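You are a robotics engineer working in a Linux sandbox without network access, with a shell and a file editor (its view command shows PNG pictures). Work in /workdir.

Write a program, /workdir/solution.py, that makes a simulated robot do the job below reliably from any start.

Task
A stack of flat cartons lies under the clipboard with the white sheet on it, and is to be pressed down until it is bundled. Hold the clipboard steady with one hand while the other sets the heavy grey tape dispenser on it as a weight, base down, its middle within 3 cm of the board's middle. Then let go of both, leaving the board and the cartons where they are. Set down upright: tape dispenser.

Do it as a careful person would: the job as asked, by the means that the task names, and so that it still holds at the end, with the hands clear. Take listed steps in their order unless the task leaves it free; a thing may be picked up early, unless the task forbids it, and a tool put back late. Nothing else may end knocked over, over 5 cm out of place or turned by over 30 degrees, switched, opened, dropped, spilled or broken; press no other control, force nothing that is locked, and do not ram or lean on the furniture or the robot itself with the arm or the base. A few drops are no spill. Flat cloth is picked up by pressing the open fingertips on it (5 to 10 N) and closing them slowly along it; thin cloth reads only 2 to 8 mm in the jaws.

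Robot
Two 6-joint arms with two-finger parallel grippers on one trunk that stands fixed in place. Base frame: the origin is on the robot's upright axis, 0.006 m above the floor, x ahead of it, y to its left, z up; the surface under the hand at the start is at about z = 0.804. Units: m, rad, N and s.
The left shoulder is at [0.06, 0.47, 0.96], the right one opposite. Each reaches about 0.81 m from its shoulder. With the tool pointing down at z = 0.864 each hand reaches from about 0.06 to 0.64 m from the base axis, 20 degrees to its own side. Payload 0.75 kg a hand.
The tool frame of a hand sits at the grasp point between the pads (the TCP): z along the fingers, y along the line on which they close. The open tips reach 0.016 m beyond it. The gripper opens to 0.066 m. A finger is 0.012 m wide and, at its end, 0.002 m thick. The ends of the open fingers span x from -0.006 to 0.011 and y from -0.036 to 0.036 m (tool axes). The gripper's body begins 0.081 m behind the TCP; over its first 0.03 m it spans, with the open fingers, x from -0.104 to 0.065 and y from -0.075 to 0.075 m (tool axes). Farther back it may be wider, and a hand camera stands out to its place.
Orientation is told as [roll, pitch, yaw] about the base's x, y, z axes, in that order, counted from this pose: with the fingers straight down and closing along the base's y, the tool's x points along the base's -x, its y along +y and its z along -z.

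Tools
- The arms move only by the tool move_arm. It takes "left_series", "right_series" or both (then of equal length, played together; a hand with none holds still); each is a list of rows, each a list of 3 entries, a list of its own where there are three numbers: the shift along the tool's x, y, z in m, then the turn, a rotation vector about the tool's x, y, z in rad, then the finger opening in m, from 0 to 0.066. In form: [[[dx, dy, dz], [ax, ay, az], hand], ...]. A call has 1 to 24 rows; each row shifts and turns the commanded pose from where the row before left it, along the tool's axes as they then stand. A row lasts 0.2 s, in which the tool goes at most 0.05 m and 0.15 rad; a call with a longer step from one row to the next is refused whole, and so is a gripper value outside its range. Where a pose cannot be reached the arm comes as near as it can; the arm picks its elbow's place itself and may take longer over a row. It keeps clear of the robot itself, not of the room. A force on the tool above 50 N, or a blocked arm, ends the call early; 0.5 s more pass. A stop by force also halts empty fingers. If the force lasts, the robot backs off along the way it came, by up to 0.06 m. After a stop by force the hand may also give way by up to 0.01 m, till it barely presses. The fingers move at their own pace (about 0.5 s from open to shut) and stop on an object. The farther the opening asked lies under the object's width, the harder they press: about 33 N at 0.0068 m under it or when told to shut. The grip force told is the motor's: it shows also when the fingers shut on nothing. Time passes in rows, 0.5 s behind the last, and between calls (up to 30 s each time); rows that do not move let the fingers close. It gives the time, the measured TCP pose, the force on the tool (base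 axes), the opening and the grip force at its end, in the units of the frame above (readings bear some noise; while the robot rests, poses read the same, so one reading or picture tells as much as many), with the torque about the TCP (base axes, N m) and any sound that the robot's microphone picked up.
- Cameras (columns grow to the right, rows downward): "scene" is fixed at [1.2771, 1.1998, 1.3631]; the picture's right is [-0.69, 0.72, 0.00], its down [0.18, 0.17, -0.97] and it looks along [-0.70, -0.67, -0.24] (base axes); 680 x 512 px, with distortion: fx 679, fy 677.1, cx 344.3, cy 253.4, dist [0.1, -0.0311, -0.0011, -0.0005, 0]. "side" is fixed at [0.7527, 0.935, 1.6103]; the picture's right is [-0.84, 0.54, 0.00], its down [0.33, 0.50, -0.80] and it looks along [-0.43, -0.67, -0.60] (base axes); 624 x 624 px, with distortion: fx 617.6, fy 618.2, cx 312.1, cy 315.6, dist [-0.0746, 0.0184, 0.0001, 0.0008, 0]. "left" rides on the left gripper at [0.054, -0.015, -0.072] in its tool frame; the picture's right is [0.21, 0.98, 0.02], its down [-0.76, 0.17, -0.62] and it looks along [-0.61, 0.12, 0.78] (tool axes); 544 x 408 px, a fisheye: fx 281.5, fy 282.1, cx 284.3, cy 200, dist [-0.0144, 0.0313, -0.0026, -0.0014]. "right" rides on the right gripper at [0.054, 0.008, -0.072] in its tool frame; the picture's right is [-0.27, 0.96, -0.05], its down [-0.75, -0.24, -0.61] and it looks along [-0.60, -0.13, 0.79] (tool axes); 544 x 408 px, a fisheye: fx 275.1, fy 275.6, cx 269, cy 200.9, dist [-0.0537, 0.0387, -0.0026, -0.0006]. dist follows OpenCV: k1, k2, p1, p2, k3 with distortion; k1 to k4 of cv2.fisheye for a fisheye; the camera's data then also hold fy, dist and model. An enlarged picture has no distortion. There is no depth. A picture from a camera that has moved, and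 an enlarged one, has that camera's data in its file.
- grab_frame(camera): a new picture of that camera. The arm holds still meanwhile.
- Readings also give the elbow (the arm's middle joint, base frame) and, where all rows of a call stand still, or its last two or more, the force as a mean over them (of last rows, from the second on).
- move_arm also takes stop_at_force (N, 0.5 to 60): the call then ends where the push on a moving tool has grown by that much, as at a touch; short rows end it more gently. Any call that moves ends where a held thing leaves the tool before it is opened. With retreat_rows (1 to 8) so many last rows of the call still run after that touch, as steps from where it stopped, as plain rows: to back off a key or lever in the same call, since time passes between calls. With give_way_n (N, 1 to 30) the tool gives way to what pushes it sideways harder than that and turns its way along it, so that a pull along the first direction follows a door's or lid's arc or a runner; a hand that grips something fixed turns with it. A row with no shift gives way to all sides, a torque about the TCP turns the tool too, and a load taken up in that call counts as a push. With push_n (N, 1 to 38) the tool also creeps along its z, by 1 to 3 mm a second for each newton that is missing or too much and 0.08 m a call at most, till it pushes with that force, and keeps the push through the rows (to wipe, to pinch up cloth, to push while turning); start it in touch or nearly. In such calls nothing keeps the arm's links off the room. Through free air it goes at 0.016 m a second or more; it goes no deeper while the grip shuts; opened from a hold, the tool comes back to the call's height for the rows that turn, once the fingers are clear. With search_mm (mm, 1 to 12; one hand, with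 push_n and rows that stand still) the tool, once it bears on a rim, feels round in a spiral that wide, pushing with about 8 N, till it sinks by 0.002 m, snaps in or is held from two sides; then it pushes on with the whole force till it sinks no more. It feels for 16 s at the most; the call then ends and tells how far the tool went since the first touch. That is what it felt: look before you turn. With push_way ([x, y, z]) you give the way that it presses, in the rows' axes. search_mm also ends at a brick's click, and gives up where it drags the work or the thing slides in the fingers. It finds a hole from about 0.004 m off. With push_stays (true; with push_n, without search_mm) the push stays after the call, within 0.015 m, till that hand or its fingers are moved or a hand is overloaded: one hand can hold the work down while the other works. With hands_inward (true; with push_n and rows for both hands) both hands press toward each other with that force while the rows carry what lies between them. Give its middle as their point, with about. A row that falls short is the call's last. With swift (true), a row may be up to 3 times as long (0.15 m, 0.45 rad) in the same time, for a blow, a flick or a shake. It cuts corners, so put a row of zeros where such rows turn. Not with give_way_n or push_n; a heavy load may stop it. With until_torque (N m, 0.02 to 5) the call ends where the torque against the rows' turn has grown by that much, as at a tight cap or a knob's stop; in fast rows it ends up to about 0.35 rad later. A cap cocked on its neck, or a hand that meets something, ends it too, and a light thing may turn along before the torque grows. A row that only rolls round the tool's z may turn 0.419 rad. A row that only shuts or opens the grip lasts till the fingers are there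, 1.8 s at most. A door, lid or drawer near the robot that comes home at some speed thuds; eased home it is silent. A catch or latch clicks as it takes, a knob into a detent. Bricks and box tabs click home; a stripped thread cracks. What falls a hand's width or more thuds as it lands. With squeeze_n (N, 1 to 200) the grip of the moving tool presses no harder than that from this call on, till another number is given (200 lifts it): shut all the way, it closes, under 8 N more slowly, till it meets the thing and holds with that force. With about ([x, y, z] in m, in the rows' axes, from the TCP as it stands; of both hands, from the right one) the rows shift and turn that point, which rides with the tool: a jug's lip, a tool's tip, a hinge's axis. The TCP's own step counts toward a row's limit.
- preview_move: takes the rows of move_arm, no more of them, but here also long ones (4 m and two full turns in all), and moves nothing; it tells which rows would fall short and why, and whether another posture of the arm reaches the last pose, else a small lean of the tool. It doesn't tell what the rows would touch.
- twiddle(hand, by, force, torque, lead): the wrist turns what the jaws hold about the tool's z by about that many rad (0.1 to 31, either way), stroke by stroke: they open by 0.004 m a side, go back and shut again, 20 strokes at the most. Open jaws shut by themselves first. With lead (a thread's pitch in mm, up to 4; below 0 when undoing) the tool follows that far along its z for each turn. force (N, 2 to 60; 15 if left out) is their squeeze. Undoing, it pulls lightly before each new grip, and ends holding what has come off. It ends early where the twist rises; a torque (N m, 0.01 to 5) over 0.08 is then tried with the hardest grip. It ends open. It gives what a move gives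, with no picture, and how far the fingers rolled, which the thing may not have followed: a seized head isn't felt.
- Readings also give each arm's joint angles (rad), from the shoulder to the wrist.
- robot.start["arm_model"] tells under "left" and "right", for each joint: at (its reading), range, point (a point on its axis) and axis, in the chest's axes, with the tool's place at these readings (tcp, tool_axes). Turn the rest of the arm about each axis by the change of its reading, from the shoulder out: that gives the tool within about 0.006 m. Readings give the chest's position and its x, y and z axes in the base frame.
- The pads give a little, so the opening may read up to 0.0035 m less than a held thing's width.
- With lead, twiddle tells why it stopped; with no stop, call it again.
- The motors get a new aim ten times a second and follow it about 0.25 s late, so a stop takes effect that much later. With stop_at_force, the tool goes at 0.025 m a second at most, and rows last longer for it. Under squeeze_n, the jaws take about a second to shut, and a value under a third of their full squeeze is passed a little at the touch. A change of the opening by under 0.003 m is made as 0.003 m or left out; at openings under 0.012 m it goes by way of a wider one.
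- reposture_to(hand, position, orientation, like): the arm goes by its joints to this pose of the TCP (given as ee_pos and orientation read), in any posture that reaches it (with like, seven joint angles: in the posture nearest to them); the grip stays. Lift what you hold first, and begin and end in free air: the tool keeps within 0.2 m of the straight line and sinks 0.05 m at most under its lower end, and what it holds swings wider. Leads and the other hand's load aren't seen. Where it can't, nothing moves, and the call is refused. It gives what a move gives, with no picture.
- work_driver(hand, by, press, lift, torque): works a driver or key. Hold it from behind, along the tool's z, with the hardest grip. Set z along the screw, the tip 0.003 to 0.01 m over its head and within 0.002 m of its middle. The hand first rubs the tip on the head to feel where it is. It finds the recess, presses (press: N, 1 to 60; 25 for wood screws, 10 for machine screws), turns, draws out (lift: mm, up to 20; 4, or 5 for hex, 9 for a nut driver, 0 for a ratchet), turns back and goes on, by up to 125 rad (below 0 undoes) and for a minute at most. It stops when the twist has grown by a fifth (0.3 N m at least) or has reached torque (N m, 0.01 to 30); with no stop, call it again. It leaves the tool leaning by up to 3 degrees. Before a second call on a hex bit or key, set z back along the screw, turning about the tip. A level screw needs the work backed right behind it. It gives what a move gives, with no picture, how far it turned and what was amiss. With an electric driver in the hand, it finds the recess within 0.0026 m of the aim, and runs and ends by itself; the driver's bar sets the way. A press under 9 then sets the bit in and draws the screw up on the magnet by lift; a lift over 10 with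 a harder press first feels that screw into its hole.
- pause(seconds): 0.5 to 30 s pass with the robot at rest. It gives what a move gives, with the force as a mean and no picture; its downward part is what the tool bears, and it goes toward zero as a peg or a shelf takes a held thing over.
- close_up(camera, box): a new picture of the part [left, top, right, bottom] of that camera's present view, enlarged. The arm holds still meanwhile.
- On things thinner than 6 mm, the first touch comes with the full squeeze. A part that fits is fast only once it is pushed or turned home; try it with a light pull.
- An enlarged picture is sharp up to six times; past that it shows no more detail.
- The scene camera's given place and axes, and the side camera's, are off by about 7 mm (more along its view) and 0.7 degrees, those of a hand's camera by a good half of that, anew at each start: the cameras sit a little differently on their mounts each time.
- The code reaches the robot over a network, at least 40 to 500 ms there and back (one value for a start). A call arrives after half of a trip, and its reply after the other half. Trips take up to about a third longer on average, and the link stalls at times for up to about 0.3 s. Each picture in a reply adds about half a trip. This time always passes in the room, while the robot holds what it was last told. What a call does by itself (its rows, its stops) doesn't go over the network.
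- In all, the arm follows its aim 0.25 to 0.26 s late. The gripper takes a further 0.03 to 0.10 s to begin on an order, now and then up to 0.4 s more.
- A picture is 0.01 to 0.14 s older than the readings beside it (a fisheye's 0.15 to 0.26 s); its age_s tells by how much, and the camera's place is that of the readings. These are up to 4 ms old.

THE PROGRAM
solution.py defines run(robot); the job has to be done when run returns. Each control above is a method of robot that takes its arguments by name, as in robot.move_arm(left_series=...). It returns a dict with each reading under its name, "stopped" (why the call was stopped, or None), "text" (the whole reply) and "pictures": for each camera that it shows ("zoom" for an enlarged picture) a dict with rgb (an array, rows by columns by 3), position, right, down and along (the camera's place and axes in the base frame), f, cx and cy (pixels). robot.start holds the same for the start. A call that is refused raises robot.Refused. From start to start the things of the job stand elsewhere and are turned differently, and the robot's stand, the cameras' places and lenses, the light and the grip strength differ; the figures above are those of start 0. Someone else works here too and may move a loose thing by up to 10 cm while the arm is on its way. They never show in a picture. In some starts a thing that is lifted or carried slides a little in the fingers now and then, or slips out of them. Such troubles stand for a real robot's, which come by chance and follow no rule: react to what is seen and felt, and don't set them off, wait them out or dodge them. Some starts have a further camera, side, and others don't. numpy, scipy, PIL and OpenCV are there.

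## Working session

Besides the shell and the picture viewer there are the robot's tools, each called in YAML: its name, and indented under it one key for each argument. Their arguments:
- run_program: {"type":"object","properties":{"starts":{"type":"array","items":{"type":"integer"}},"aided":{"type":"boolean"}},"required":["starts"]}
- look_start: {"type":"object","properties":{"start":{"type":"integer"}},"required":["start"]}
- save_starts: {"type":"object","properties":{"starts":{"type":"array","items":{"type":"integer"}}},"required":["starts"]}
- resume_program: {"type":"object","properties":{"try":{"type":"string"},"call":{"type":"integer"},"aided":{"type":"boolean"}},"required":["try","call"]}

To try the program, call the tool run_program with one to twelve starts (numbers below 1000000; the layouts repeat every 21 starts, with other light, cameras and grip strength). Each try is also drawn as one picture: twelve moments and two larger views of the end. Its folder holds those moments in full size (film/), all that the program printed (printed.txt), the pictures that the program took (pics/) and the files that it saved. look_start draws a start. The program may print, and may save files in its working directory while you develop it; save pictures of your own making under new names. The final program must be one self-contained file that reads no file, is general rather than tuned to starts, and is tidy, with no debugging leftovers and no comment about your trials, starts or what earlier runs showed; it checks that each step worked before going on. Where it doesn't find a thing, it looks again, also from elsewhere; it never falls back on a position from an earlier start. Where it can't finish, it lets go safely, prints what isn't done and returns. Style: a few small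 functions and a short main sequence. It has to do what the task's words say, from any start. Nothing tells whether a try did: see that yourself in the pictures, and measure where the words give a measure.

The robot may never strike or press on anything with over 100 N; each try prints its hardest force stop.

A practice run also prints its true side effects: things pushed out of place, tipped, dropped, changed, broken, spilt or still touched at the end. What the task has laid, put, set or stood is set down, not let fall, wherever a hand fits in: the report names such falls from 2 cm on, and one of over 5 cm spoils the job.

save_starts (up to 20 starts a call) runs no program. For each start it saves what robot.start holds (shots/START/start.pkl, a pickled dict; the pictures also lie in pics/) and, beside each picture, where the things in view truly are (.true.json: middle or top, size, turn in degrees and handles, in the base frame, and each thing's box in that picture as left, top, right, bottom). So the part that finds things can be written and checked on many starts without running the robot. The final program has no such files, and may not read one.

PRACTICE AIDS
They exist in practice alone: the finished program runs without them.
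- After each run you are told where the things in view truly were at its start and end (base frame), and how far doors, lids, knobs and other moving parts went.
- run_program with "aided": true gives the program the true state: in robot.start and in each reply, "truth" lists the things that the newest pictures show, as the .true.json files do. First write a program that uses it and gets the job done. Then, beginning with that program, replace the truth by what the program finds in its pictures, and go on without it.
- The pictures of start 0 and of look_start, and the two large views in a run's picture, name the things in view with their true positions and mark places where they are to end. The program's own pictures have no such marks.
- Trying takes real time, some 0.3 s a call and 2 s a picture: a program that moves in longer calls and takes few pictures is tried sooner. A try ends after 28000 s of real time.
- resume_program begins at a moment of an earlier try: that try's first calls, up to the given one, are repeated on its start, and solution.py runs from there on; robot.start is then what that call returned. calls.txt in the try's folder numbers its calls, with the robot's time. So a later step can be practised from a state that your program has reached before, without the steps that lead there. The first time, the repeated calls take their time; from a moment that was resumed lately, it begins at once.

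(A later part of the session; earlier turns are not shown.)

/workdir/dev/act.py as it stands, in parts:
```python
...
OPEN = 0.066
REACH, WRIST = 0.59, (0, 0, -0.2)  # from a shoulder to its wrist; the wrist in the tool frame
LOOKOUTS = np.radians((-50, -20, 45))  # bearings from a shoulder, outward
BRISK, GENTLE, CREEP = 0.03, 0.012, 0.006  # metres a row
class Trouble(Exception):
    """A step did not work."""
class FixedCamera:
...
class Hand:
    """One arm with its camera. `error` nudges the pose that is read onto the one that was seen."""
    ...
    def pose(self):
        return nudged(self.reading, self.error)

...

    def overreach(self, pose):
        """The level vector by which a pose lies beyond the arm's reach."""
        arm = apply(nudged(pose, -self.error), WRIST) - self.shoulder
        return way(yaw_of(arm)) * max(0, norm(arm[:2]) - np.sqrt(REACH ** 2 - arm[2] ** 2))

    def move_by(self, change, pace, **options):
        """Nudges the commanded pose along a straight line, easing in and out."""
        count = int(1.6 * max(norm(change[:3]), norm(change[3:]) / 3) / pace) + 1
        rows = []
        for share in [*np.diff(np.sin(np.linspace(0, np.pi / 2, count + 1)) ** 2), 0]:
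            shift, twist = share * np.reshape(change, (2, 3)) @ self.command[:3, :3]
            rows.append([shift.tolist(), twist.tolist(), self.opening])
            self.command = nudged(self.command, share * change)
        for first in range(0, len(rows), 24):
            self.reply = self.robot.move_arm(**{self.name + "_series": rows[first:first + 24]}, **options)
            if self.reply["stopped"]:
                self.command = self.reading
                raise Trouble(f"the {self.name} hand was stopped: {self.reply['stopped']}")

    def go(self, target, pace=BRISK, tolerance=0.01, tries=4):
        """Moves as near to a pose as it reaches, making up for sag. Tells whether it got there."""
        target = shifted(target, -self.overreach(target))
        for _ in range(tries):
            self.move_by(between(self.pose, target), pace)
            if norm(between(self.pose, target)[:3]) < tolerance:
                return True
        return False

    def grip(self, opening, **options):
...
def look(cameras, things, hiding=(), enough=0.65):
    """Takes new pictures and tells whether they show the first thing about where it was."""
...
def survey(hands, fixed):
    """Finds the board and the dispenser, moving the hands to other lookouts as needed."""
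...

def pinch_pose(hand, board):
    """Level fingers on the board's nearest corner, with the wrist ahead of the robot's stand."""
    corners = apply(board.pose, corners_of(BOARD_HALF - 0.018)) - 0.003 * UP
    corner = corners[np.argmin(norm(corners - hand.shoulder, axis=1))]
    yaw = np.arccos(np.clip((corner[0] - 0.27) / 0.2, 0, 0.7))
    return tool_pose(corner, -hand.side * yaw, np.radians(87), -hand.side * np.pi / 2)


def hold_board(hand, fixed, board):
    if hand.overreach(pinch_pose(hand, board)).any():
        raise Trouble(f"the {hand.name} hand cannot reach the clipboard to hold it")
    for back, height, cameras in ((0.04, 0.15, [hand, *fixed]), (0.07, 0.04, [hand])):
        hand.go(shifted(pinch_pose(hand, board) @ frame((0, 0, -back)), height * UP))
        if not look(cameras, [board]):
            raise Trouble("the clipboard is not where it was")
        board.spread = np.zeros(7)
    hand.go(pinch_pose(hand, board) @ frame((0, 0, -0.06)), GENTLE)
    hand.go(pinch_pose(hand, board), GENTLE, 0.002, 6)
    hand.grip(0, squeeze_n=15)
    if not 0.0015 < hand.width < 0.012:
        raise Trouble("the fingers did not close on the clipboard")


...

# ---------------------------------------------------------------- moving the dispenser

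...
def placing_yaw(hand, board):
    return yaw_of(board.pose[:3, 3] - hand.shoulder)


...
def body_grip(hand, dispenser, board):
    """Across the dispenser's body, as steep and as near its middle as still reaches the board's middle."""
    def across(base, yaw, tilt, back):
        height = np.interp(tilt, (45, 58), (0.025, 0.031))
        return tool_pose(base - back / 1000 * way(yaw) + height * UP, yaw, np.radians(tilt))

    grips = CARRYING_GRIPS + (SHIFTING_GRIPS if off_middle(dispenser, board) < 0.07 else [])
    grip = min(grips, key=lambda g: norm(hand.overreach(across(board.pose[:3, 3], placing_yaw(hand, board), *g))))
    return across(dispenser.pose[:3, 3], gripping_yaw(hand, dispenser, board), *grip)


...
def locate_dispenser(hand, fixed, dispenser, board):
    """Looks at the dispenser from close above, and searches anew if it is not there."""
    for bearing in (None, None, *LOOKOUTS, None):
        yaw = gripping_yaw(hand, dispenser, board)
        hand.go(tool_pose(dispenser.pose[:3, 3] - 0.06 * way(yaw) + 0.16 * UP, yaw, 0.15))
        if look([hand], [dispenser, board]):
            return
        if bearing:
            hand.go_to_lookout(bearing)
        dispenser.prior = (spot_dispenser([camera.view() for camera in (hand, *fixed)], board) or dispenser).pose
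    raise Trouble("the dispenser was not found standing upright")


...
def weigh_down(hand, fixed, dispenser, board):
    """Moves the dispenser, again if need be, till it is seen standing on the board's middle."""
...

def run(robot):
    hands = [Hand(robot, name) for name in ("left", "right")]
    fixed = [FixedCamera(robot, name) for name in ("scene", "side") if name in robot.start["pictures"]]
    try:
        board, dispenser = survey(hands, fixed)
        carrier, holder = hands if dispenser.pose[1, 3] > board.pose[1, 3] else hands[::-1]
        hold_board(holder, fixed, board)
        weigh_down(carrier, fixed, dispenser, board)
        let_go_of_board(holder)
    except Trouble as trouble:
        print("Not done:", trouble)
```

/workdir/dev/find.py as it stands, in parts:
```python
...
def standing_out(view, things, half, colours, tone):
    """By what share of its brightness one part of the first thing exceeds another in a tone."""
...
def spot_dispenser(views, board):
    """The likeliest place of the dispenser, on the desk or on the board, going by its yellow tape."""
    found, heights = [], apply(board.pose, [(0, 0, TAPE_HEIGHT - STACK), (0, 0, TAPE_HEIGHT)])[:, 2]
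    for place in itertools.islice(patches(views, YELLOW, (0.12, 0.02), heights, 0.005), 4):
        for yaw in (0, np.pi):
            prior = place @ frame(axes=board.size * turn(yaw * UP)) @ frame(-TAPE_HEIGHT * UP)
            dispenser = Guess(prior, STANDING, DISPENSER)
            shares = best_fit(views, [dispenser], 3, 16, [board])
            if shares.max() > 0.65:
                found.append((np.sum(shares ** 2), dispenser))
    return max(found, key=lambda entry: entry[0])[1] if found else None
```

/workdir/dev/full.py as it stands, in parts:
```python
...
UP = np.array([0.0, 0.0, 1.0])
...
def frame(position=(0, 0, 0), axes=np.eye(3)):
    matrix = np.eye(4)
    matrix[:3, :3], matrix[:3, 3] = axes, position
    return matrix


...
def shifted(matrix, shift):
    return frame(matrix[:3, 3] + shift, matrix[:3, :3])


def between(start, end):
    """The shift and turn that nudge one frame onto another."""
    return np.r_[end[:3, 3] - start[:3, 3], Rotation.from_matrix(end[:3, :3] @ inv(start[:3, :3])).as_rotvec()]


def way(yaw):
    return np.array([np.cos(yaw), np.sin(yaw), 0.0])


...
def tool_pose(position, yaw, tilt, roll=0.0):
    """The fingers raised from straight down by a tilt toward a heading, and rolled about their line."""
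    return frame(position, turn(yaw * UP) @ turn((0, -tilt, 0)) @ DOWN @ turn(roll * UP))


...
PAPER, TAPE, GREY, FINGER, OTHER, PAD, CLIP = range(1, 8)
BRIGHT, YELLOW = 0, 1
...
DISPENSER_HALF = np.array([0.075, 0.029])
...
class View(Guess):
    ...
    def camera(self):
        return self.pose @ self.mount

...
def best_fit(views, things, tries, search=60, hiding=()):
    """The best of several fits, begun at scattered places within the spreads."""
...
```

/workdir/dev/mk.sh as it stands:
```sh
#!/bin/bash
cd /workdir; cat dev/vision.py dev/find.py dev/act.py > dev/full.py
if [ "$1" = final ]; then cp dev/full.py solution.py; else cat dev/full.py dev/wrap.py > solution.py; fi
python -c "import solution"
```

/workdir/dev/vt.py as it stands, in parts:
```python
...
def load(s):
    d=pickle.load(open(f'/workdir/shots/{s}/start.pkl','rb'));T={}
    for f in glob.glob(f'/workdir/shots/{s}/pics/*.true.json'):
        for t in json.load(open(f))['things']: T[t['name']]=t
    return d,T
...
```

```bash
cd /workdir; python - <<'E'
s=open('dev/find.py').read()
s=s.replace('''            shares = best_fit(views, [dispenser], 3, 16, [board])
            if shares.max() > 0.65:
                found.append((np.sum(shares ** 2), dispenser))
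''','''            shares = best_fit(views, [dispenser], 3, 16, [board])[:, 0]
            shares *= [standing_out(view, [dispenser, board], DISPENSER_HALF, (TAPE, GREY), YELLOW) > 0.14
                       for view in views]
            if shares.max() > 0.75:
                found.append((shares @ shares, dispenser))
''')
open('dev/find.py','w').write(s)

s=open('dev/act.py').read()
s=s.replace("REACH, WRIST = 0.59, (0, 0, -0.2)  # from a shoulder to its wrist; the wrist in the tool frame","WRIST = (0, 0, -0.2)  # in the tool frame\nREACH, EASY_REACH = 0.587, 0.565  # from a shoulder to its wrist")
s=s.replace("def overreach(self, pose):","def overreach(self, pose, reach=REACH):").replace("np.sqrt(REACH ** 2","np.sqrt(reach ** 2")
s=s.replace('''easing in and out."""''','''easing in and out. Tells whether it was stopped."""''')
s=s.replace('''                raise Trouble(f"the {self.name} hand was stopped: {self.reply['stopped']}")
''','''                return True
        return False
''')
s=s.replace('''            self.move_by(between(self.pose, target), pace)
''','''            if self.move_by(between(self.pose, target), pace):
                raise Trouble(f"the {self.name} hand was stopped: {self.reply['stopped']}")
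''')
s=s[:s.index("def hold_board")]+'''def pinch_board(hand, fixed, board):
    """Closes in on the corner, steering by the hand's camera. Tells whether the fingers hold it."""
    for height, cameras in ((0.15, [hand, *fixed]), (0.065, [hand])):
        hand.go(shifted(pinch_pose(hand, board, 0.06), height * UP))
        if not look(cameras, [board], enough=0.45):
            return False
        board.spread = np.zeros(7)
    hand.go(pinch_pose(hand, board, 0.06), GENTLE)
    hand.go(pinch_pose(hand, board), GENTLE, 0.002, 6)
    hand.grip(0, squeeze_n=15)
    return 0.0015 < hand.width < 0.012


def let_go_of_board(hand):
    if hand.opening < OPEN:
        hand.grip(OPEN)
        hand.go(hand.pose @ frame((0, 0, -0.07)), GENTLE)
        hand.go(shifted(hand.pose, 0.15 * UP))


def hold_board(hands, fixed):
    """Takes hold of the board with the hand farther from the dispenser."""
    for _ in range(3):
        board, dispenser = survey(hands, fixed)
        carrier, holder = hands if dispenser.pose[1, 3] > board.pose[1, 3] else hands[::-1]
        if holder.overreach(pinch_pose(holder, board)).any():
            raise Trouble(f"the {holder.name} hand cannot reach the clipboard to hold it steady")
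        if pinch_board(holder, fixed, board):
            return carrier, holder, dispenser, board
        let_go_of_board(holder)
    raise Trouble("the clipboard could not be gripped")


'''+s[s.index("# ---------------------------------------------------------------- moving the dispenser"):]
s=s.replace("def pinch_pose(hand, board):","def pinch_pose(hand, board, short=0.0):").replace("-hand.side * np.pi / 2)\n","-hand.side * np.pi / 2) @ frame((0, 0, -short))\n")
s=s.replace('''    grip = min(grips, key=lambda g: norm(hand.overreach(across(board.pose[:3, 3], placing_yaw(hand, board), *g))))
''','''    middle = board.pose[:3, 3], placing_yaw(hand, board)
    grip = min(grips, key=lambda grip: norm(hand.overreach(across(*middle, *grip), EASY_REACH)))
''')
s=s.replace('''        hand.go(tool_pose(dispenser.pose[:3, 3] - 0.06 * way(yaw) + 0.16 * UP, yaw, 0.15))
''','''        above = tool_pose(dispenser.pose[:3, 3] - 0.06 * way(yaw) + 0.16 * UP, yaw, 0.2)
        hand.go(shifted(above, -hand.overreach(above, EASY_REACH)), tolerance=0.02)
''')
s=s[:s.index("def run(")]+'''def run(robot):
    hands = [Hand(robot, name) for name in ("left", "right")]
    fixed = [FixedCamera(robot, name) for name in ("scene", "side") if name in robot.start["pictures"]]
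    try:
        carrier, holder, dispenser, board = hold_board(hands, fixed)
        weigh_down(carrier, fixed, dispenser, board)
        let_go_of_board(holder)
    except Trouble as trouble:
        print("Not done:", trouble)
'''
open('dev/act.py','w').write(s)
E
dev/mk.sh; cat > dev/sm.py <<'E'
"""one line a run from the logs"""
import sys,re,glob,pickle,numpy as np
for pat in sys.argv[1:]:
  for d in sorted(glob.glob(f'/workdir/runs/{pat}*'),key=lambda d:int(d.split('start')[-1])):
    L=pickle.load(open(d+'/log.pkl','rb'));M=[e for e in L if e[0]=='move'];F=[e for e in L if e[0]=='fit']
    o=d.split('/')[-1]+f" L{int(d.split('start')[-1])%21} cams{len(F[0][3]) if F else 0} "
    if M:
        o+='Fmax %.0f/%.0f '%tuple(max([np.linalg.norm(e[6][s+'_force']) for e in M]) for s in('left','right'))
        C=[t for e in M for t in e[6].get('truth',[]) if t['name']=='clipboard'];D=[t for e in M for t in e[6].get('truth',[]) if t['name']=='tape dispenser']
        if C and D: o+='Ctilt %d Cmove %.0f Dtilt %d off %.0f '%(max(t['tilt'] for t in C),1000*np.linalg.norm(np.subtract(C[0]['centre'],C[-1]['centre'])),max(t['tilt'] for t in D),1000*np.linalg.norm(np.subtract(D[-1]['centre'],C[-1]['centre'])[:2]))
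    o+=' '.join(f[2].split('/')[-1][:2]+''.join(f'{min(9,int(x*10))}' for x in f[6][:,0]) for f in F)
    print(o,[e[6]['stopped'][:60] for e in M if e[6]['stopped']] or '')
E
```

```text
(no output)
```

run_program:
  starts: [0,4,5,6,11,12,17,19]
  aided: true

```text
start 0: the program ran to its end; ended at 136 s after 55 calls; force stops 1, the hardest at 50 N; side effects: none; picture: runs/011_start0/film.png
truly, at the start (base frame, m): tape dispenser middle [0.545, 0.167, 0.843], turned -105.0 degrees; clipboard middle [0.526, -0.071, 0.911], turned 178.0 degrees; puzzle box middle [0.526, -0.071, 0.842], turned 178.0 degrees; coiled handset cord middle [0.507, 0.551, 0.819]; stereo power button middle [0.526, 0.992, 0.901], slid to -0.0 (shut 0.0, open 0.002); blue screen cloth middle [0.389, 0.405, 0.808], its own corners [[0.477, 0.487, 0.808], [0.311, 0.493, 0.807], [0.306, 0.328, 0.807], [0.47, 0.323, 0.807]], 100% lying open; computer mouse middle [0.541, -0.357, 0.823], turned -110.0 degrees
truly, at the end (base frame, m): tape dispenser middle [0.531, -0.07, 0.944], turned -49.0 degrees; clipboard middle [0.527, -0.072, 0.911], turned 178.0 degrees; computer mouse middle [0.541, -0.357, 0.823], turned -110.0 degrees; puzzle box middle [0.526, -0.071, 0.842], turned 178.0 degrees; left mouse button middle [0.57, -0.351, 0.827], slid to -0.0 (shut 0.0, open 0.001); right mouse button middle [0.559, -0.38, 0.827], slid to -0.0 (shut 0.0, open 0.001); mouse wheel middle [0.568, -0.367, 0.828], turned to 0.0 degrees (shut 0.0, open 360.0); first binder clip lever middle [0.519, -0.55, 0.829], turned to -0.0 degrees (shut 0.0, open 38.0); second binder clip lever middle [0.48, -0.571, 0.829], turned to -0.0 degrees (shut 0.0, open 38.0);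 black dish middle [0.499, -0.561, 0.827], turned -154.0 degrees; keyboard esc key middle [0.189, -0.428, 0.734], slid to -0.0 (shut 0.0, open 0.004); binder clip middle [0.477, -0.566, 0.818], turned 32.0 degrees; keyboard tick key middle [0.162, -0.426, 0.732], slid to -0.0 (shut 0.0, open 0.004); keyboard f one key middle [0.186, -0.469, 0.734], slid to -0.0 (shut 0.0, open 0.004); keyboard one key middle [0.161, -0.447, 0.732], slid to -0.0 (shut 0.0, open 0.004); keyboard tab key middle [0.142, -0.43, 0.73], slid to -0.0 (shut 0.0, open 0.004)
truly, parts that move: stereo power button slides from 0 (shut) to 2 (open) mm: -0 at the start, -0 to -0 on the way, -0 at the end; left mouse button slides from 0 (shut) to 1 (open) mm: -0 at the start, -0 to -0 on the way, -0 at the end; right mouse button slides from 0 (shut) to 1 (open) mm: -0 at the start, -0 to -0 on the way, -0 at the end; first binder clip lever turns from 0 (shut) to 38 (open) degrees: -0 at the start, -0 to -0 on the way, -0 at the end; keyboard esc key slides from 0 (shut) to 4 (open) mm: -0 at the start, -0 to -0 on the way, -0 at the end; keyboard tick key slides from 0 (shut) to 4 (open) mm: -0 at the start, -0 to -0 on the way, -0 at the end; keyboard f one key slides from 0 (shut) to 4 (open) mm: -0 at the start, -0 to -0 on the way, -0 at the end; keyboard one key slides from 0 (shut) to 4 (open) mm: -0 at the start, -0 to -0 on the way, -0 at the end

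start 4: the program ran to its end; ended at 127 s after 54 calls; force stops 0; side effects: none; picture: runs/011_start4/film.png
truly, at the start (base frame, m): tape dispenser middle [0.518, 0.33, 0.736], turned -85.0 degrees; clipboard middle [0.496, -0.031, 0.796], turned -179.0 degrees; blue screen cloth middle [0.356, 0.379, 0.706], its own corners [[0.43, 0.455, 0.706], [0.285, 0.453, 0.705], [0.287, 0.309, 0.705], [0.431, 0.311, 0.705]], 100% lying open; puzzle box middle [0.496, -0.031, 0.735], turned -179.0 degrees; telephone flash key middle [0.59, 0.44, 0.736], slid to -0.0 (shut 0.0, open 0.002); coiled handset cord middle [0.454, 0.511, 0.715]; telephone hash key middle [0.616, 0.436, 0.736], slid to -0.0 (shut 0.0, open 0.002); telephone redial key middle [0.59, 0.47, 0.736], slid to -0.0 (shut 0.0, open 0.002); telephone number zero key middle [0.616, 0.455, 0.736], slid to -0.0 (shut 0.0, open 0.002); telephone number nine key middle [0.635, 0.436, 0.736], slid to -0.0 (shut 0.0, open 0.002); telephone star key middle [0.616, 0.475, 0.736], slid to -0.0 (shut 0.0, open 0.002); telephone number eight key middle [0.635, 0.455, 0.736], slid to -0.0 (shut 0.0, open 0.002); telephone number six key middle [0.654, 0.436, 0.736], slid to -0.0 (shut 0.0, open 0.002); telephone number seven key middle [0.635, 0.475, 0.736], slid to -0.0 (shut 0.0, open 0.002)
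truly, at the end (base frame, m): tape dispenser middle [0.5, -0.031, 0.825], turned -50.0 degrees; clipboard middle [0.498, -0.033, 0.796], turned -180.0 degrees; puzzle box middle [0.496, -0.032, 0.735], turned -180.0 degrees; computer mouse middle [0.487, -0.285, 0.719], turned -83.0 degrees; left mouse button middle [0.507, -0.269, 0.722], slid to -0.0 (shut 0.0, open 0.001); mouse wheel middle [0.512, -0.282, 0.724], turned to 0.0 degrees (shut 0.0, open 360.0); right mouse button middle [0.511, -0.296, 0.722], slid to -0.0 (shut 0.0, open 0.001); black dish middle [0.475, -0.405, 0.723], turned -179.0 degrees; red jar lid middle [0.767, -0.009, 0.795], turned -115.0 degrees; keyboard esc key middle [0.216, -0.357, 0.641], slid to -0.0 (shut 0.0, open 0.003); keyboard tick key middle [0.192, -0.357, 0.639], slid to -0.0 (shut 0.0, open 0.003); keyboard f one key middle [0.214, -0.393, 0.641], slid to -0.0 (shut 0.0, open 0.003); keyboard one key middle [0.192, -0.375, 0.639], slid to -0.0 (shut 0.0, open 0.003); keyboard tab key middle [0.174, -0.36, 0.638], slid to -0.0 (shut 0.0, open 0.003); white jar middle [0.767, -0.009, 0.752], turned -115.0 degrees; keyboard f two key middle [0.214, -0.411, 0.641], slid to -0.0 (shut 0.0, open 0.003)
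truly, parts that move: telephone flash key slides from 0 (shut) to 2 (open) mm: -0 at the start, -0 to -0 on the way, -0 at the end; telephone hash key slides from 0 (shut) to 2 (open) mm: -0 at the start, -0 to -0 on the way, -0 at the end; telephone redial key slides from 0 (shut) to 2 (open) mm: -0 at the start, -0 to -0 on the way, -0 at the end; telephone number zero key slides from 0 (shut) to 2 (open) mm: -0 at the start, -0 to -0 on the way, -0 at the end; telephone number nine key slides from 0 (shut) to 2 (open) mm: -0 at the start, -0 to -0 on the way, -0 at the end; telephone star key slides from 0 (shut) to 2 (open) mm: -0 at the start, -0 to -0 on the way, -0 at the end; telephone number eight key slides from 0 (shut) to 2 (open) mm: -0 at the start, -0 to -0 on the way, -0 at the end; telephone number six key slides from 0 (shut) to 2 (open) mm: -0 at the start, -0 to -0 on the way, -0 at the end

start 5: the program ran to its end; ended at 123 s after 54 calls; force stops 0; side effects: none; picture: runs/011_start5/film.png
truly, at the start (base frame, m): tape dispenser middle [0.421, 0.156, 0.747], turned -105.0 degrees; clipboard middle [0.516, -0.088, 0.806], turned 175.0 degrees; puzzle box middle [0.516, -0.088, 0.746], turned 175.0 degrees; computer mouse middle [0.481, -0.34, 0.729], turned -89.0 degrees; left mouse button middle [0.503, -0.326, 0.732], slid to -0.0 (shut 0.0, open 0.001); mouse wheel middle [0.506, -0.34, 0.734], turned to 0.0 degrees (shut 0.0, open 360.0); right mouse button middle [0.503, -0.353, 0.733], slid to -0.0 (shut 0.0, open 0.001); second binder clip lever middle [0.437, -0.457, 0.735], turned to -0.0 degrees (shut 0.0, open 38.0); binder clip middle [0.437, -0.452, 0.725], turned 1.0 degrees; black dish middle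 [0.456, -0.458, 0.733], turned 175.0 degrees; blue screen cloth middle [0.419, 0.336, 0.716], its own corners [[0.5, 0.404, 0.716], [0.355, 0.416, 0.715], [0.342, 0.273, 0.715], [0.486, 0.26, 0.715]], 100% lying open; first binder clip lever middle [0.476, -0.46, 0.735], turned to -0.0 degrees (shut 0.0, open 38.0)
truly, at the end (base frame, m): tape dispenser middle [0.517, -0.086, 0.836], turned -49.0 degrees; clipboard middle [0.517, -0.089, 0.806], turned 174.0 degrees; computer mouse middle [0.481, -0.34, 0.729], turned -89.0 degrees; left mouse button middle [0.503, -0.326, 0.732], slid to -0.0 (shut 0.0, open 0.001); mouse wheel middle [0.506, -0.34, 0.734], turned to 0.0 degrees (shut 0.0, open 360.0); right mouse button middle [0.503, -0.353, 0.733], slid to -0.0 (shut 0.0, open 0.001); puzzle box middle [0.517, -0.088, 0.746], turned 175.0 degrees; second binder clip lever middle [0.437, -0.457, 0.735], turned to -0.0 degrees (shut 0.0, open 38.0); binder clip middle [0.437, -0.452, 0.725], turned 1.0 degrees; black dish middle [0.456, -0.458, 0.733], turned 175.0 degrees; first binder clip lever middle [0.476, -0.46, 0.735], turned to -0.0 degrees (shut 0.0, open 38.0); binder clip middle [0.476, -0.465, 0.725], turned -177.0 degrees; keyboard esc key middle [0.203, -0.384, 0.651], slid to -0.0 (shut 0.0, open 0.003); keyboard tick key middle [0.179, -0.381, 0.649], slid to -0.0 (shut 0.0, open 0.003); keyboard f one key middle [0.198, -0.42, 0.651], slid to -0.0 (shut 0.0, open 0.003); keyboard one key middle [0.177, -0.399, 0.649], slid to -0.0 (shut 0.0, open 0.003)
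truly, parts that move: left mouse button slides from 0 (shut) to 1 (open) mm: -0 at the start, -0 to -0 on the way, -0 at the end; mouse wheel turns from 0 (shut) to 360 (open) degrees: 0 at the start, 0 to 0 on the way, 0 at the end; right mouse button slides from 0 (shut) to 1 (open) mm: -0 at the start, -0 to -0 on the way, -0 at the end; second binder clip lever turns from 0 (shut) to 38 (open) degrees: -0 at the start, -0 to -0 on the way, -0 at the end; first binder clip lever turns from 0 (shut) to 38 (open) degrees: -0 at the start, -0 to -0 on the way, -0 at the end; keyboard esc key slides from 0 (shut) to 3 (open) mm: -0 at the start, -0 to -0 on the way, -0 at the end; keyboard tick key slides from 0 (shut) to 3 (open) mm: -0 at the start, -0 to -0 on the way, -0 at the end; keyboard f one key slides from 0 (shut) to 3 (open) mm: -0 at the start, -0 to -0 on the way, -0 at the end

start 6: the program ran to its end; ended at 130 s after 64 calls; force stops 0; side effects: none; picture: runs/011_start6/film.png
truly, at the start (base frame, m): tape dispenser middle [0.591, 0.304, 0.741], turned -91.0 degrees; clipboard middle [0.524, 0.043, 0.801], turned -177.0 degrees; puzzle box middle [0.524, 0.043, 0.74], turned -177.0 degrees; computer mouse middle [0.527, -0.211, 0.724], turned -81.0 degrees; left mouse button middle [0.547, -0.194, 0.727], slid to -0.0 (shut 0.0, open 0.001); mouse wheel middle [0.552, -0.207, 0.728], turned to 0.0 degrees (shut 0.0, open 360.0); blue screen cloth middle [0.365, 0.449, 0.71], its own corners [[0.435, 0.529, 0.71], [0.289, 0.519, 0.709], [0.298, 0.375, 0.71], [0.443, 0.384, 0.709]], 100% lying open; right mouse button middle [0.551, -0.222, 0.727], slid to -0.0 (shut 0.0, open 0.001); second binder clip lever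 middle [0.501, -0.334, 0.729], turned to -0.0 degrees (shut 0.0, open 38.0); binder clip middle [0.5, -0.329, 0.719], turned 9.0 degrees; black dish middle [0.52, -0.333, 0.727], turned -177.0 degrees; first binder clip lever middle [0.54, -0.331, 0.729], turned to -0.0 degrees (shut 0.0, open 38.0); keyboard esc key middle [0.258, -0.297, 0.645], slid to -0.0 (shut 0.0, open 0.003); binder clip middle [0.541, -0.336, 0.719], turned -169.0 degrees; keyboard tick key middle [0.234, -0.297, 0.643], slid to -0.0 (shut 0.0, open 0.003); keyboard tab key middle [0.216, -0.302, 0.642], slid to -0.0 (shut 0.0, open 0.003)
truly, at the end (base frame, m): tape dispenser middle [0.527, 0.046, 0.83], turned -43.0 degrees; clipboard middle [0.526, 0.041, 0.801], turned -177.0 degrees; puzzle box middle [0.524, 0.043, 0.74], turned -177.0 degrees; computer mouse middle [0.527, -0.211, 0.724], turned -81.0 degrees; left mouse button middle [0.547, -0.194, 0.727], slid to -0.0 (shut 0.0, open 0.001); mouse wheel middle [0.552, -0.207, 0.728], turned to 0.0 degrees (shut 0.0, open 360.0); right mouse button middle [0.551, -0.222, 0.727], slid to -0.0 (shut 0.0, open 0.001); second binder clip lever middle [0.501, -0.334, 0.729], turned to -0.0 degrees (shut 0.0, open 38.0); binder clip middle [0.5, -0.329, 0.719], turned 9.0 degrees; black dish middle [0.52, -0.333, 0.727], turned -177.0 degrees; first binder clip lever middle [0.54, -0.331, 0.729], turned to -0.0 degrees (shut 0.0, open 38.0); binder clip middle [0.541, -0.336, 0.719], turned -169.0 degrees; keyboard esc key middle [0.258, -0.297, 0.645], slid to -0.0 (shut 0.0, open 0.003); keyboard tick key middle [0.234, -0.297, 0.643], slid to -0.0 (shut 0.0, open 0.003); keyboard f one key middle [0.258, -0.333, 0.645], slid to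 -0.0 (shut 0.0, open 0.003); keyboard one key middle [0.235, -0.315, 0.643], slid to -0.0 (shut 0.0, open 0.003)
truly, parts that move: left mouse button slides from 0 (shut) to 1 (open) mm: -0 at the start, -0 to -0 on the way, -0 at the end; mouse wheel turns from 0 (shut) to 360 (open) degrees: 0 at the start, 0 to 0 on the way, 0 at the end; right mouse button slides from 0 (shut) to 1 (open) mm: -0 at the start, -0 to -0 on the way, -0 at the end; second binder clip lever turns from 0 (shut) to 38 (open) degrees: -0 at the start, -0 to -0 on the way, -0 at the end; first binder clip lever turns from 0 (shut) to 38 (open) degrees: -0 at the start, -0 to -0 on the way, -0 at the end; keyboard esc key slides from 0 (shut) to 3 (open) mm: -0 at the start, -0 to -0 on the way, -0 at the end; keyboard tick key slides from 0 (shut) to 3 (open) mm: -0 at the start, -0 to -0 on the way, -0 at the end; keyboard tab key slides from 0 (shut) to 3 (open) mm: -0 at the start, -0 to -0 on the way, -0 at the end

start 11: the program ran to its end; ended at 201 s after 94 calls; force stops 1, the hardest at 50 N; side effects: none; picture: runs/011_start11/film.png
truly, at the start (base frame, m): tape dispenser middle [0.505, 0.322, 0.829], turned -99.0 degrees; clipboard middle [0.518, -0.033, 0.894], turned -178.0 degrees; puzzle box middle [0.518, -0.033, 0.828], turned -178.0 degrees; computer mouse middle [0.515, -0.312, 0.81], turned -82.0 degrees; left mouse button middle [0.537, -0.294, 0.813], slid to -0.0 (shut 0.0, open 0.001); blue screen cloth middle [0.353, 0.417, 0.795], its own corners [[0.432, 0.502, 0.795], [0.272, 0.496, 0.794], [0.278, 0.337, 0.794], [0.437, 0.343, 0.794]], 100% lying open; mouse wheel middle [0.543, -0.309, 0.815], turned to 0.0 degrees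 (shut 0.0, open 360.0); right mouse button middle [0.541, -0.324, 0.813], slid to -0.0 (shut 0.0, open 0.001)
truly, at the end (base frame, m): tape dispenser middle [0.523, -0.035, 0.927], turned -47.0 degrees; clipboard middle [0.519, -0.033, 0.894], turned -178.0 degrees; computer mouse middle [0.515, -0.312, 0.81], turned -82.0 degrees; left mouse button middle [0.537, -0.294, 0.813], slid to -0.0 (shut 0.0, open 0.001); puzzle box middle [0.518, -0.033, 0.828], turned -178.0 degrees; mouse wheel middle [0.543, -0.309, 0.815], turned to 0.0 degrees (shut 0.0, open 360.0); right mouse button middle [0.541, -0.324, 0.813], slid to -0.0 (shut 0.0, open 0.001); second binder clip lever middle [0.484, -0.447, 0.816], turned to -0.0 degrees (shut 0.0, open 38.0); binder clip middle [0.483, -0.441, 0.805], turned 8.0 degrees; black dish middle [0.505, -0.445, 0.814], turned -178.0 degrees; first binder clip lever middle [0.527, -0.444, 0.816], turned to -0.0 degrees (shut 0.0, open 38.0); binder clip middle [0.528, -0.45, 0.805], turned -170.0 degrees; keyboard esc key middle [0.218, -0.4, 0.723], slid to -0.0 (shut 0.0, open 0.004); keyboard tick key middle [0.192, -0.4, 0.722], slid to -0.0 (shut 0.0, open 0.004); keyboard f one key middle [0.218, -0.44, 0.723], slid to -0.0 (shut 0.0, open 0.004); keyboard one key middle [0.192, -0.42, 0.722], slid to -0.0 (shut 0.0, open 0.004)
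truly, parts that move: left mouse button slides from 0 (shut) to 1 (open) mm: -0 at the start, -0 to -0 on the way, -0 at the end; mouse wheel turns from 0 (shut) to 360 (open) degrees: 0 at the start, 0 to 0 on the way, 0 at the end; right mouse button slides from 0 (shut) to 1 (open) mm: -0 at the start, -0 to -0 on the way, -0 at the end; second binder clip lever turns from 0 (shut) to 38 (open) degrees: -0 at the start, -0 to -0 on the way, -0 at the end; first binder clip lever turns from 0 (shut) to 38 (open) degrees: -0 at the start, -0 to -0 on the way, -0 at the end; keyboard esc key slides from 0 (shut) to 4 (open) mm: -0 at the start, -0 to -0 on the way, -0 at the end; keyboard tick key slides from 0 (shut) to 4 (open) mm: -0 at the start, -0 to -0 on the way, -0 at the end; keyboard f one key slides from 0 (shut) to 4 (open) mm: -0 at the start, -0 to -0 on the way, -0 at the end
Starting over: the dispenser slipped out
Starting over: the fingers did not get round the dispenser

start 12: the program ran to its end; ended at 128 s after 51 calls; force stops 0; side effects: none; picture: runs/011_start12/film.png
truly, at the start (base frame, m): tape dispenser middle [0.378, 0.166, 0.852], turned -104.0 degrees; clipboard middle [0.538, -0.04, 0.92], turned 179.0 degrees; puzzle box middle [0.538, -0.04, 0.851], turned 179.0 degrees; left mouse button middle [0.474, -0.312, 0.836], slid to -0.0 (shut 0.0, open 0.001); computer mouse middle [0.457, -0.336, 0.832], turned -68.0 degrees; mouse wheel middle [0.484, -0.325, 0.837], turned to 0.0 degrees (shut 0.0, open 360.0); blue screen cloth middle [0.392, 0.432, 0.817], its own corners [[0.478, 0.516, 0.817], [0.312, 0.517, 0.816], [0.31, 0.353, 0.817], [0.474, 0.351, 0.816]], 100% lying open; right mouse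 button middle [0.486, -0.341, 0.836], slid to -0.0 (shut 0.0, open 0.001); keyboard esc key middle [0.209, -0.402, 0.743], slid to -0.0 (shut 0.0, open 0.004)
truly, at the end (base frame, m): tape dispenser middle [0.54, -0.04, 0.953], turned -47.0 degrees; clipboard middle [0.539, -0.041, 0.92], turned 179.0 degrees; left mouse button middle [0.474, -0.312, 0.836], slid to -0.0 (shut 0.0, open 0.001); mouse wheel middle [0.484, -0.325, 0.837], turned to 0.0 degrees (shut 0.0, open 360.0); computer mouse middle [0.457, -0.336, 0.832], turned -68.0 degrees; right mouse button middle [0.486, -0.341, 0.836], slid to -0.0 (shut 0.0, open 0.001); puzzle box middle [0.538, -0.04, 0.851], turned 179.0 degrees; second binder clip lever middle [0.51, -0.495, 0.839], turned to -0.0 degrees (shut 0.0, open 38.0); binder clip middle [0.513, -0.49, 0.828], turned -29.0 degrees; black dish middle [0.528, -0.507, 0.836], turned 145.0 degrees; first binder clip lever middle [0.547, -0.519, 0.839], turned to -0.0 degrees (shut 0.0, open 38.0); keyboard esc key middle [0.209, -0.402, 0.743], slid to -0.0 (shut 0.0, open 0.004); binder clip middle [0.544, -0.525, 0.828], turned 153.0 degrees; keyboard tick key middle [0.182, -0.401, 0.741], slid to -0.0 (shut 0.0, open 0.004); keyboard f one key middle [0.206, -0.443, 0.743], slid to -0.0 (shut 0.0, open 0.004); keyboard one key middle [0.181, -0.421, 0.741], slid to -0.0 (shut 0.0, open 0.004)
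truly, parts that move: left mouse button slides from 0 (shut) to 1 (open) mm: -0 at the start, -0 to -0 on the way, -0 at the end; mouse wheel turns from 0 (shut) to 360 (open) degrees: 0 at the start, 0 to 0 on the way, 0 at the end; right mouse button slides from 0 (shut) to 1 (open) mm: -0 at the start, -0 to -0 on the way, -0 at the end; keyboard esc key slides from 0 (shut) to 4 (open) mm: -0 at the start, -0 to -0 on the way, -0 at the end; keyboard tick key slides from 0 (shut) to 4 (open) mm: -0 at the start, -0 to -0 on the way, -0 at the end; keyboard one key slides from 0 (shut) to 4 (open) mm: -0 at the start, -0 to -0 on the way, -0 at the end; keyboard f one key slides from 0 (shut) to 4 (open) mm: -0 at the start, -0 to -0 on the way, -0 at the end; keyboard two key slides from 0 (shut) to 4 (open) mm: -0 at the start, -0 to -0 on the way, -0 at the end

start 17: the program ran to its end; ended at 224 s after 93 calls; force stops 6, the hardest at 50 N; side effects: none; picture: runs/011_start17/film.png
truly, at the start (base frame, m): tape dispenser middle [0.587, 0.156, 0.831], turned -102.0 degrees; clipboard middle [0.539, -0.061, 0.897], turned -177.0 degrees; stereo power button middle [0.449, 0.968, 0.888], slid to -0.0 (shut 0.0, open 0.002); puzzle box middle [0.539, -0.061, 0.83], turned -177.0 degrees; coiled handset cord middle [0.468, 0.539, 0.808]; stereo tuning knob middle [0.463, 1.028, 0.899], turned to 0.0 degrees (shut 0.0, open 270.0); computer mouse middle [0.558, -0.35, 0.812], turned -109.0 degrees; stereo disc lid middle [0.587, 0.988, 0.889], turned to -0.0 degrees (shut 0.0, open 100.0); left mouse button middle [0.586, -0.344, 0.816], slid to -0.0 (shut 0.0, open 0.001); music disc middle [0.586, 0.997, 0.878], turned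 -147.0 degrees; mouse wheel middle [0.584, -0.359, 0.817], turned to 0.0 degrees (shut 0.0, open 360.0); blue screen cloth middle [0.365, 0.388, 0.797], its own corners [[0.444, 0.476, 0.798], [0.283, 0.466, 0.797], [0.292, 0.307, 0.797], [0.451, 0.316, 0.797]], 100% lying open; right mouse button middle [0.576, -0.373, 0.816], slid to -0.0 (shut 0.0, open 0.001); telephone handset middle [0.668, 0.571, 0.852], turned -87.0 degrees; telephone redial key middle [0.62, 0.5, 0.831], slid to -0.0 (shut 0.0, open 0.002); stereo middle [0.588, 1.004, 0.96], turned 3.0 degrees
truly, at the end (base frame, m): tape dispenser middle [0.543, -0.059, 0.93], turned -47.0 degrees; clipboard middle [0.54, -0.061, 0.897], turned -177.0 degrees; computer mouse middle [0.558, -0.35, 0.812], turned -109.0 degrees; puzzle box middle [0.539, -0.062, 0.83], turned -177.0 degrees; left mouse button middle [0.586, -0.344, 0.816], slid to -0.0 (shut 0.0, open 0.001); mouse wheel middle [0.584, -0.359, 0.817], turned to 0.0 degrees (shut 0.0, open 360.0); right mouse button middle [0.576, -0.373, 0.816], slid to -0.0 (shut 0.0, open 0.001); black dish middle [0.532, -0.476, 0.816], turned -177.0 degrees; first binder clip lever middle [0.554, -0.474, 0.819], turned to -0.0 degrees (shut 0.0, open 38.0); binder clip middle [0.555, -0.48, 0.808], turned -169.0 degrees; keyboard esc key middle [0.243, -0.435, 0.725], slid to -0.0 (shut 0.0, open 0.004); keyboard tick key middle [0.217, -0.435, 0.724], slid to -0.0 (shut 0.0, open 0.004); keyboard f one key middle [0.243, -0.475, 0.725], slid to -0.0 (shut 0.0, open 0.004); blue screen cloth middle [0.365, 0.388, 0.797], its own corners [[0.444, 0.476, 0.798], [0.283, 0.466, 0.797], [0.292, 0.307, 0.797], [0.451, 0.316, 0.797]], 100% lying open;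 keyboard one key middle [0.217, -0.455, 0.724], slid to -0.0 (shut 0.0, open 0.004); keyboard tab key middle [0.197, -0.44, 0.722], slid to -0.0 (shut 0.0, open 0.004)
truly, parts that move: stereo power button slides from 0 (shut) to 2 (open) mm: -0 at the start, -0 to -0 on the way, -0 at the end; stereo tuning knob turns from 0 (shut) to 270 (open) degrees: 0 at the start, 0 to 0 on the way, 0 at the end; stereo disc lid turns from 0 (shut) to 100 (open) degrees: -0 at the start, -0 to -0 on the way, -0 at the end; left mouse button slides from 0 (shut) to 1 (open) mm: -0 at the start, -0 to -0 on the way, -0 at the end; mouse wheel turns from 0 (shut) to 360 (open) degrees: 0 at the start, 0 to 0 on the way, 0 at the end; right mouse button slides from 0 (shut) to 1 (open) mm: -0 at the start, -0 to -0 on the way, -0 at the end; telephone redial key slides from 0 (shut) to 2 (open) mm: -0 at the start, -0 to -0 on the way, -0 at the end; first binder clip lever turns from 0 (shut) to 38 (open) degrees: -0 at the start, -0 to -0 on the way, -0 at the end

start 19: the program ran to its end; ended at 209 s after 102 calls; force stops 0; side effects: none; picture: runs/011_start19/film.png
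truly, at the start (base frame, m): tape dispenser middle [0.596, 0.143, 0.754], turned -107.0 degrees; clipboard middle [0.522, -0.073, 0.814], turned 177.0 degrees; puzzle box middle [0.522, -0.073, 0.753], turned 177.0 degrees; computer mouse middle [0.525, -0.327, 0.737], turned -121.0 degrees; left mouse button middle [0.551, -0.326, 0.74], slid to -0.0 (shut 0.0, open 0.001); right mouse button middle [0.536, -0.35, 0.74], slid to -0.0 (shut 0.0, open 0.001); second binder clip lever middle [0.456, -0.446, 0.742], turned to -0.0 degrees (shut 0.0, open 38.0); red jar lid middle [0.652, -0.364, 0.813], turned 79.0 degrees
truly, at the end (base frame, m): tape dispenser middle [0.524, -0.075, 0.843], turned -51.0 degrees; clipboard middle [0.523, -0.073, 0.814], turned 176.0 degrees; puzzle box middle [0.522, -0.073, 0.753], turned 177.0 degrees; computer mouse middle [0.525, -0.327, 0.737], turned -121.0 degrees; right mouse button middle [0.536, -0.35, 0.74], slid to -0.0 (shut 0.0, open 0.001); left mouse button middle [0.551, -0.326, 0.74], slid to -0.0 (shut 0.0, open 0.001); binder clip middle [0.456, -0.441, 0.732], turned 3.0 degrees; black dish middle [0.475, -0.447, 0.74], turned 177.0 degrees; first binder clip lever middle [0.495, -0.447, 0.742], turned to -0.0 degrees (shut 0.0, open 38.0); red jar lid middle [0.652, -0.364, 0.813], turned 79.0 degrees; white jar middle [0.652, -0.364, 0.77], turned 79.0 degrees; keyboard esc key middle [0.218, -0.382, 0.658], slid to -0.0 (shut 0.0, open 0.003); keyboard tick key middle [0.195, -0.379, 0.656], slid to -0.0 (shut 0.0, open 0.003); keyboard f one key middle [0.215, -0.418, 0.658], slid to -0.0 (shut 0.0, open 0.003); keyboard one key middle [0.193, -0.397, 0.656], slid to -0.0 (shut 0.0, open 0.003); keyboard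 tab key middle [0.176, -0.382, 0.655], slid to -0.0 (shut 0.0, open 0.003)
truly, parts that move: left mouse button slides from 0 (shut) to 1 (open) mm: -0 at the start, -0 to -0 on the way, -0 at the end; right mouse button slides from 0 (shut) to 1 (open) mm: -0 at the start, -0 to -0 on the way, -0 at the end; second binder clip lever turns from 0 (shut) to 38 (open) degrees: -0 at the start, -0 to -0 on the way, -0 at the end; first binder clip lever turns from 0 (shut) to 38 (open) degrees: -0 at the start, -0 to -0 on the way, -0 at the end; keyboard esc key slides from 0 (shut) to 3 (open) mm: -0 at the start, -0 to -0 on the way, -0 at the end; keyboard tick key slides from 0 (shut) to 3 (open) mm: -0 at the start, -0 to -0 on the way, -0 at the end; keyboard f one key slides from 0 (shut) to 3 (open) mm: -0 at the start, -0 to -0 on the way, -0 at the end; mouse wheel turns from 0 (shut) to 360 (open) degrees: 0 at the start, 0 to 0 on the way, 0 at the end
Starting over: the dispenser has slid in the fingers
```

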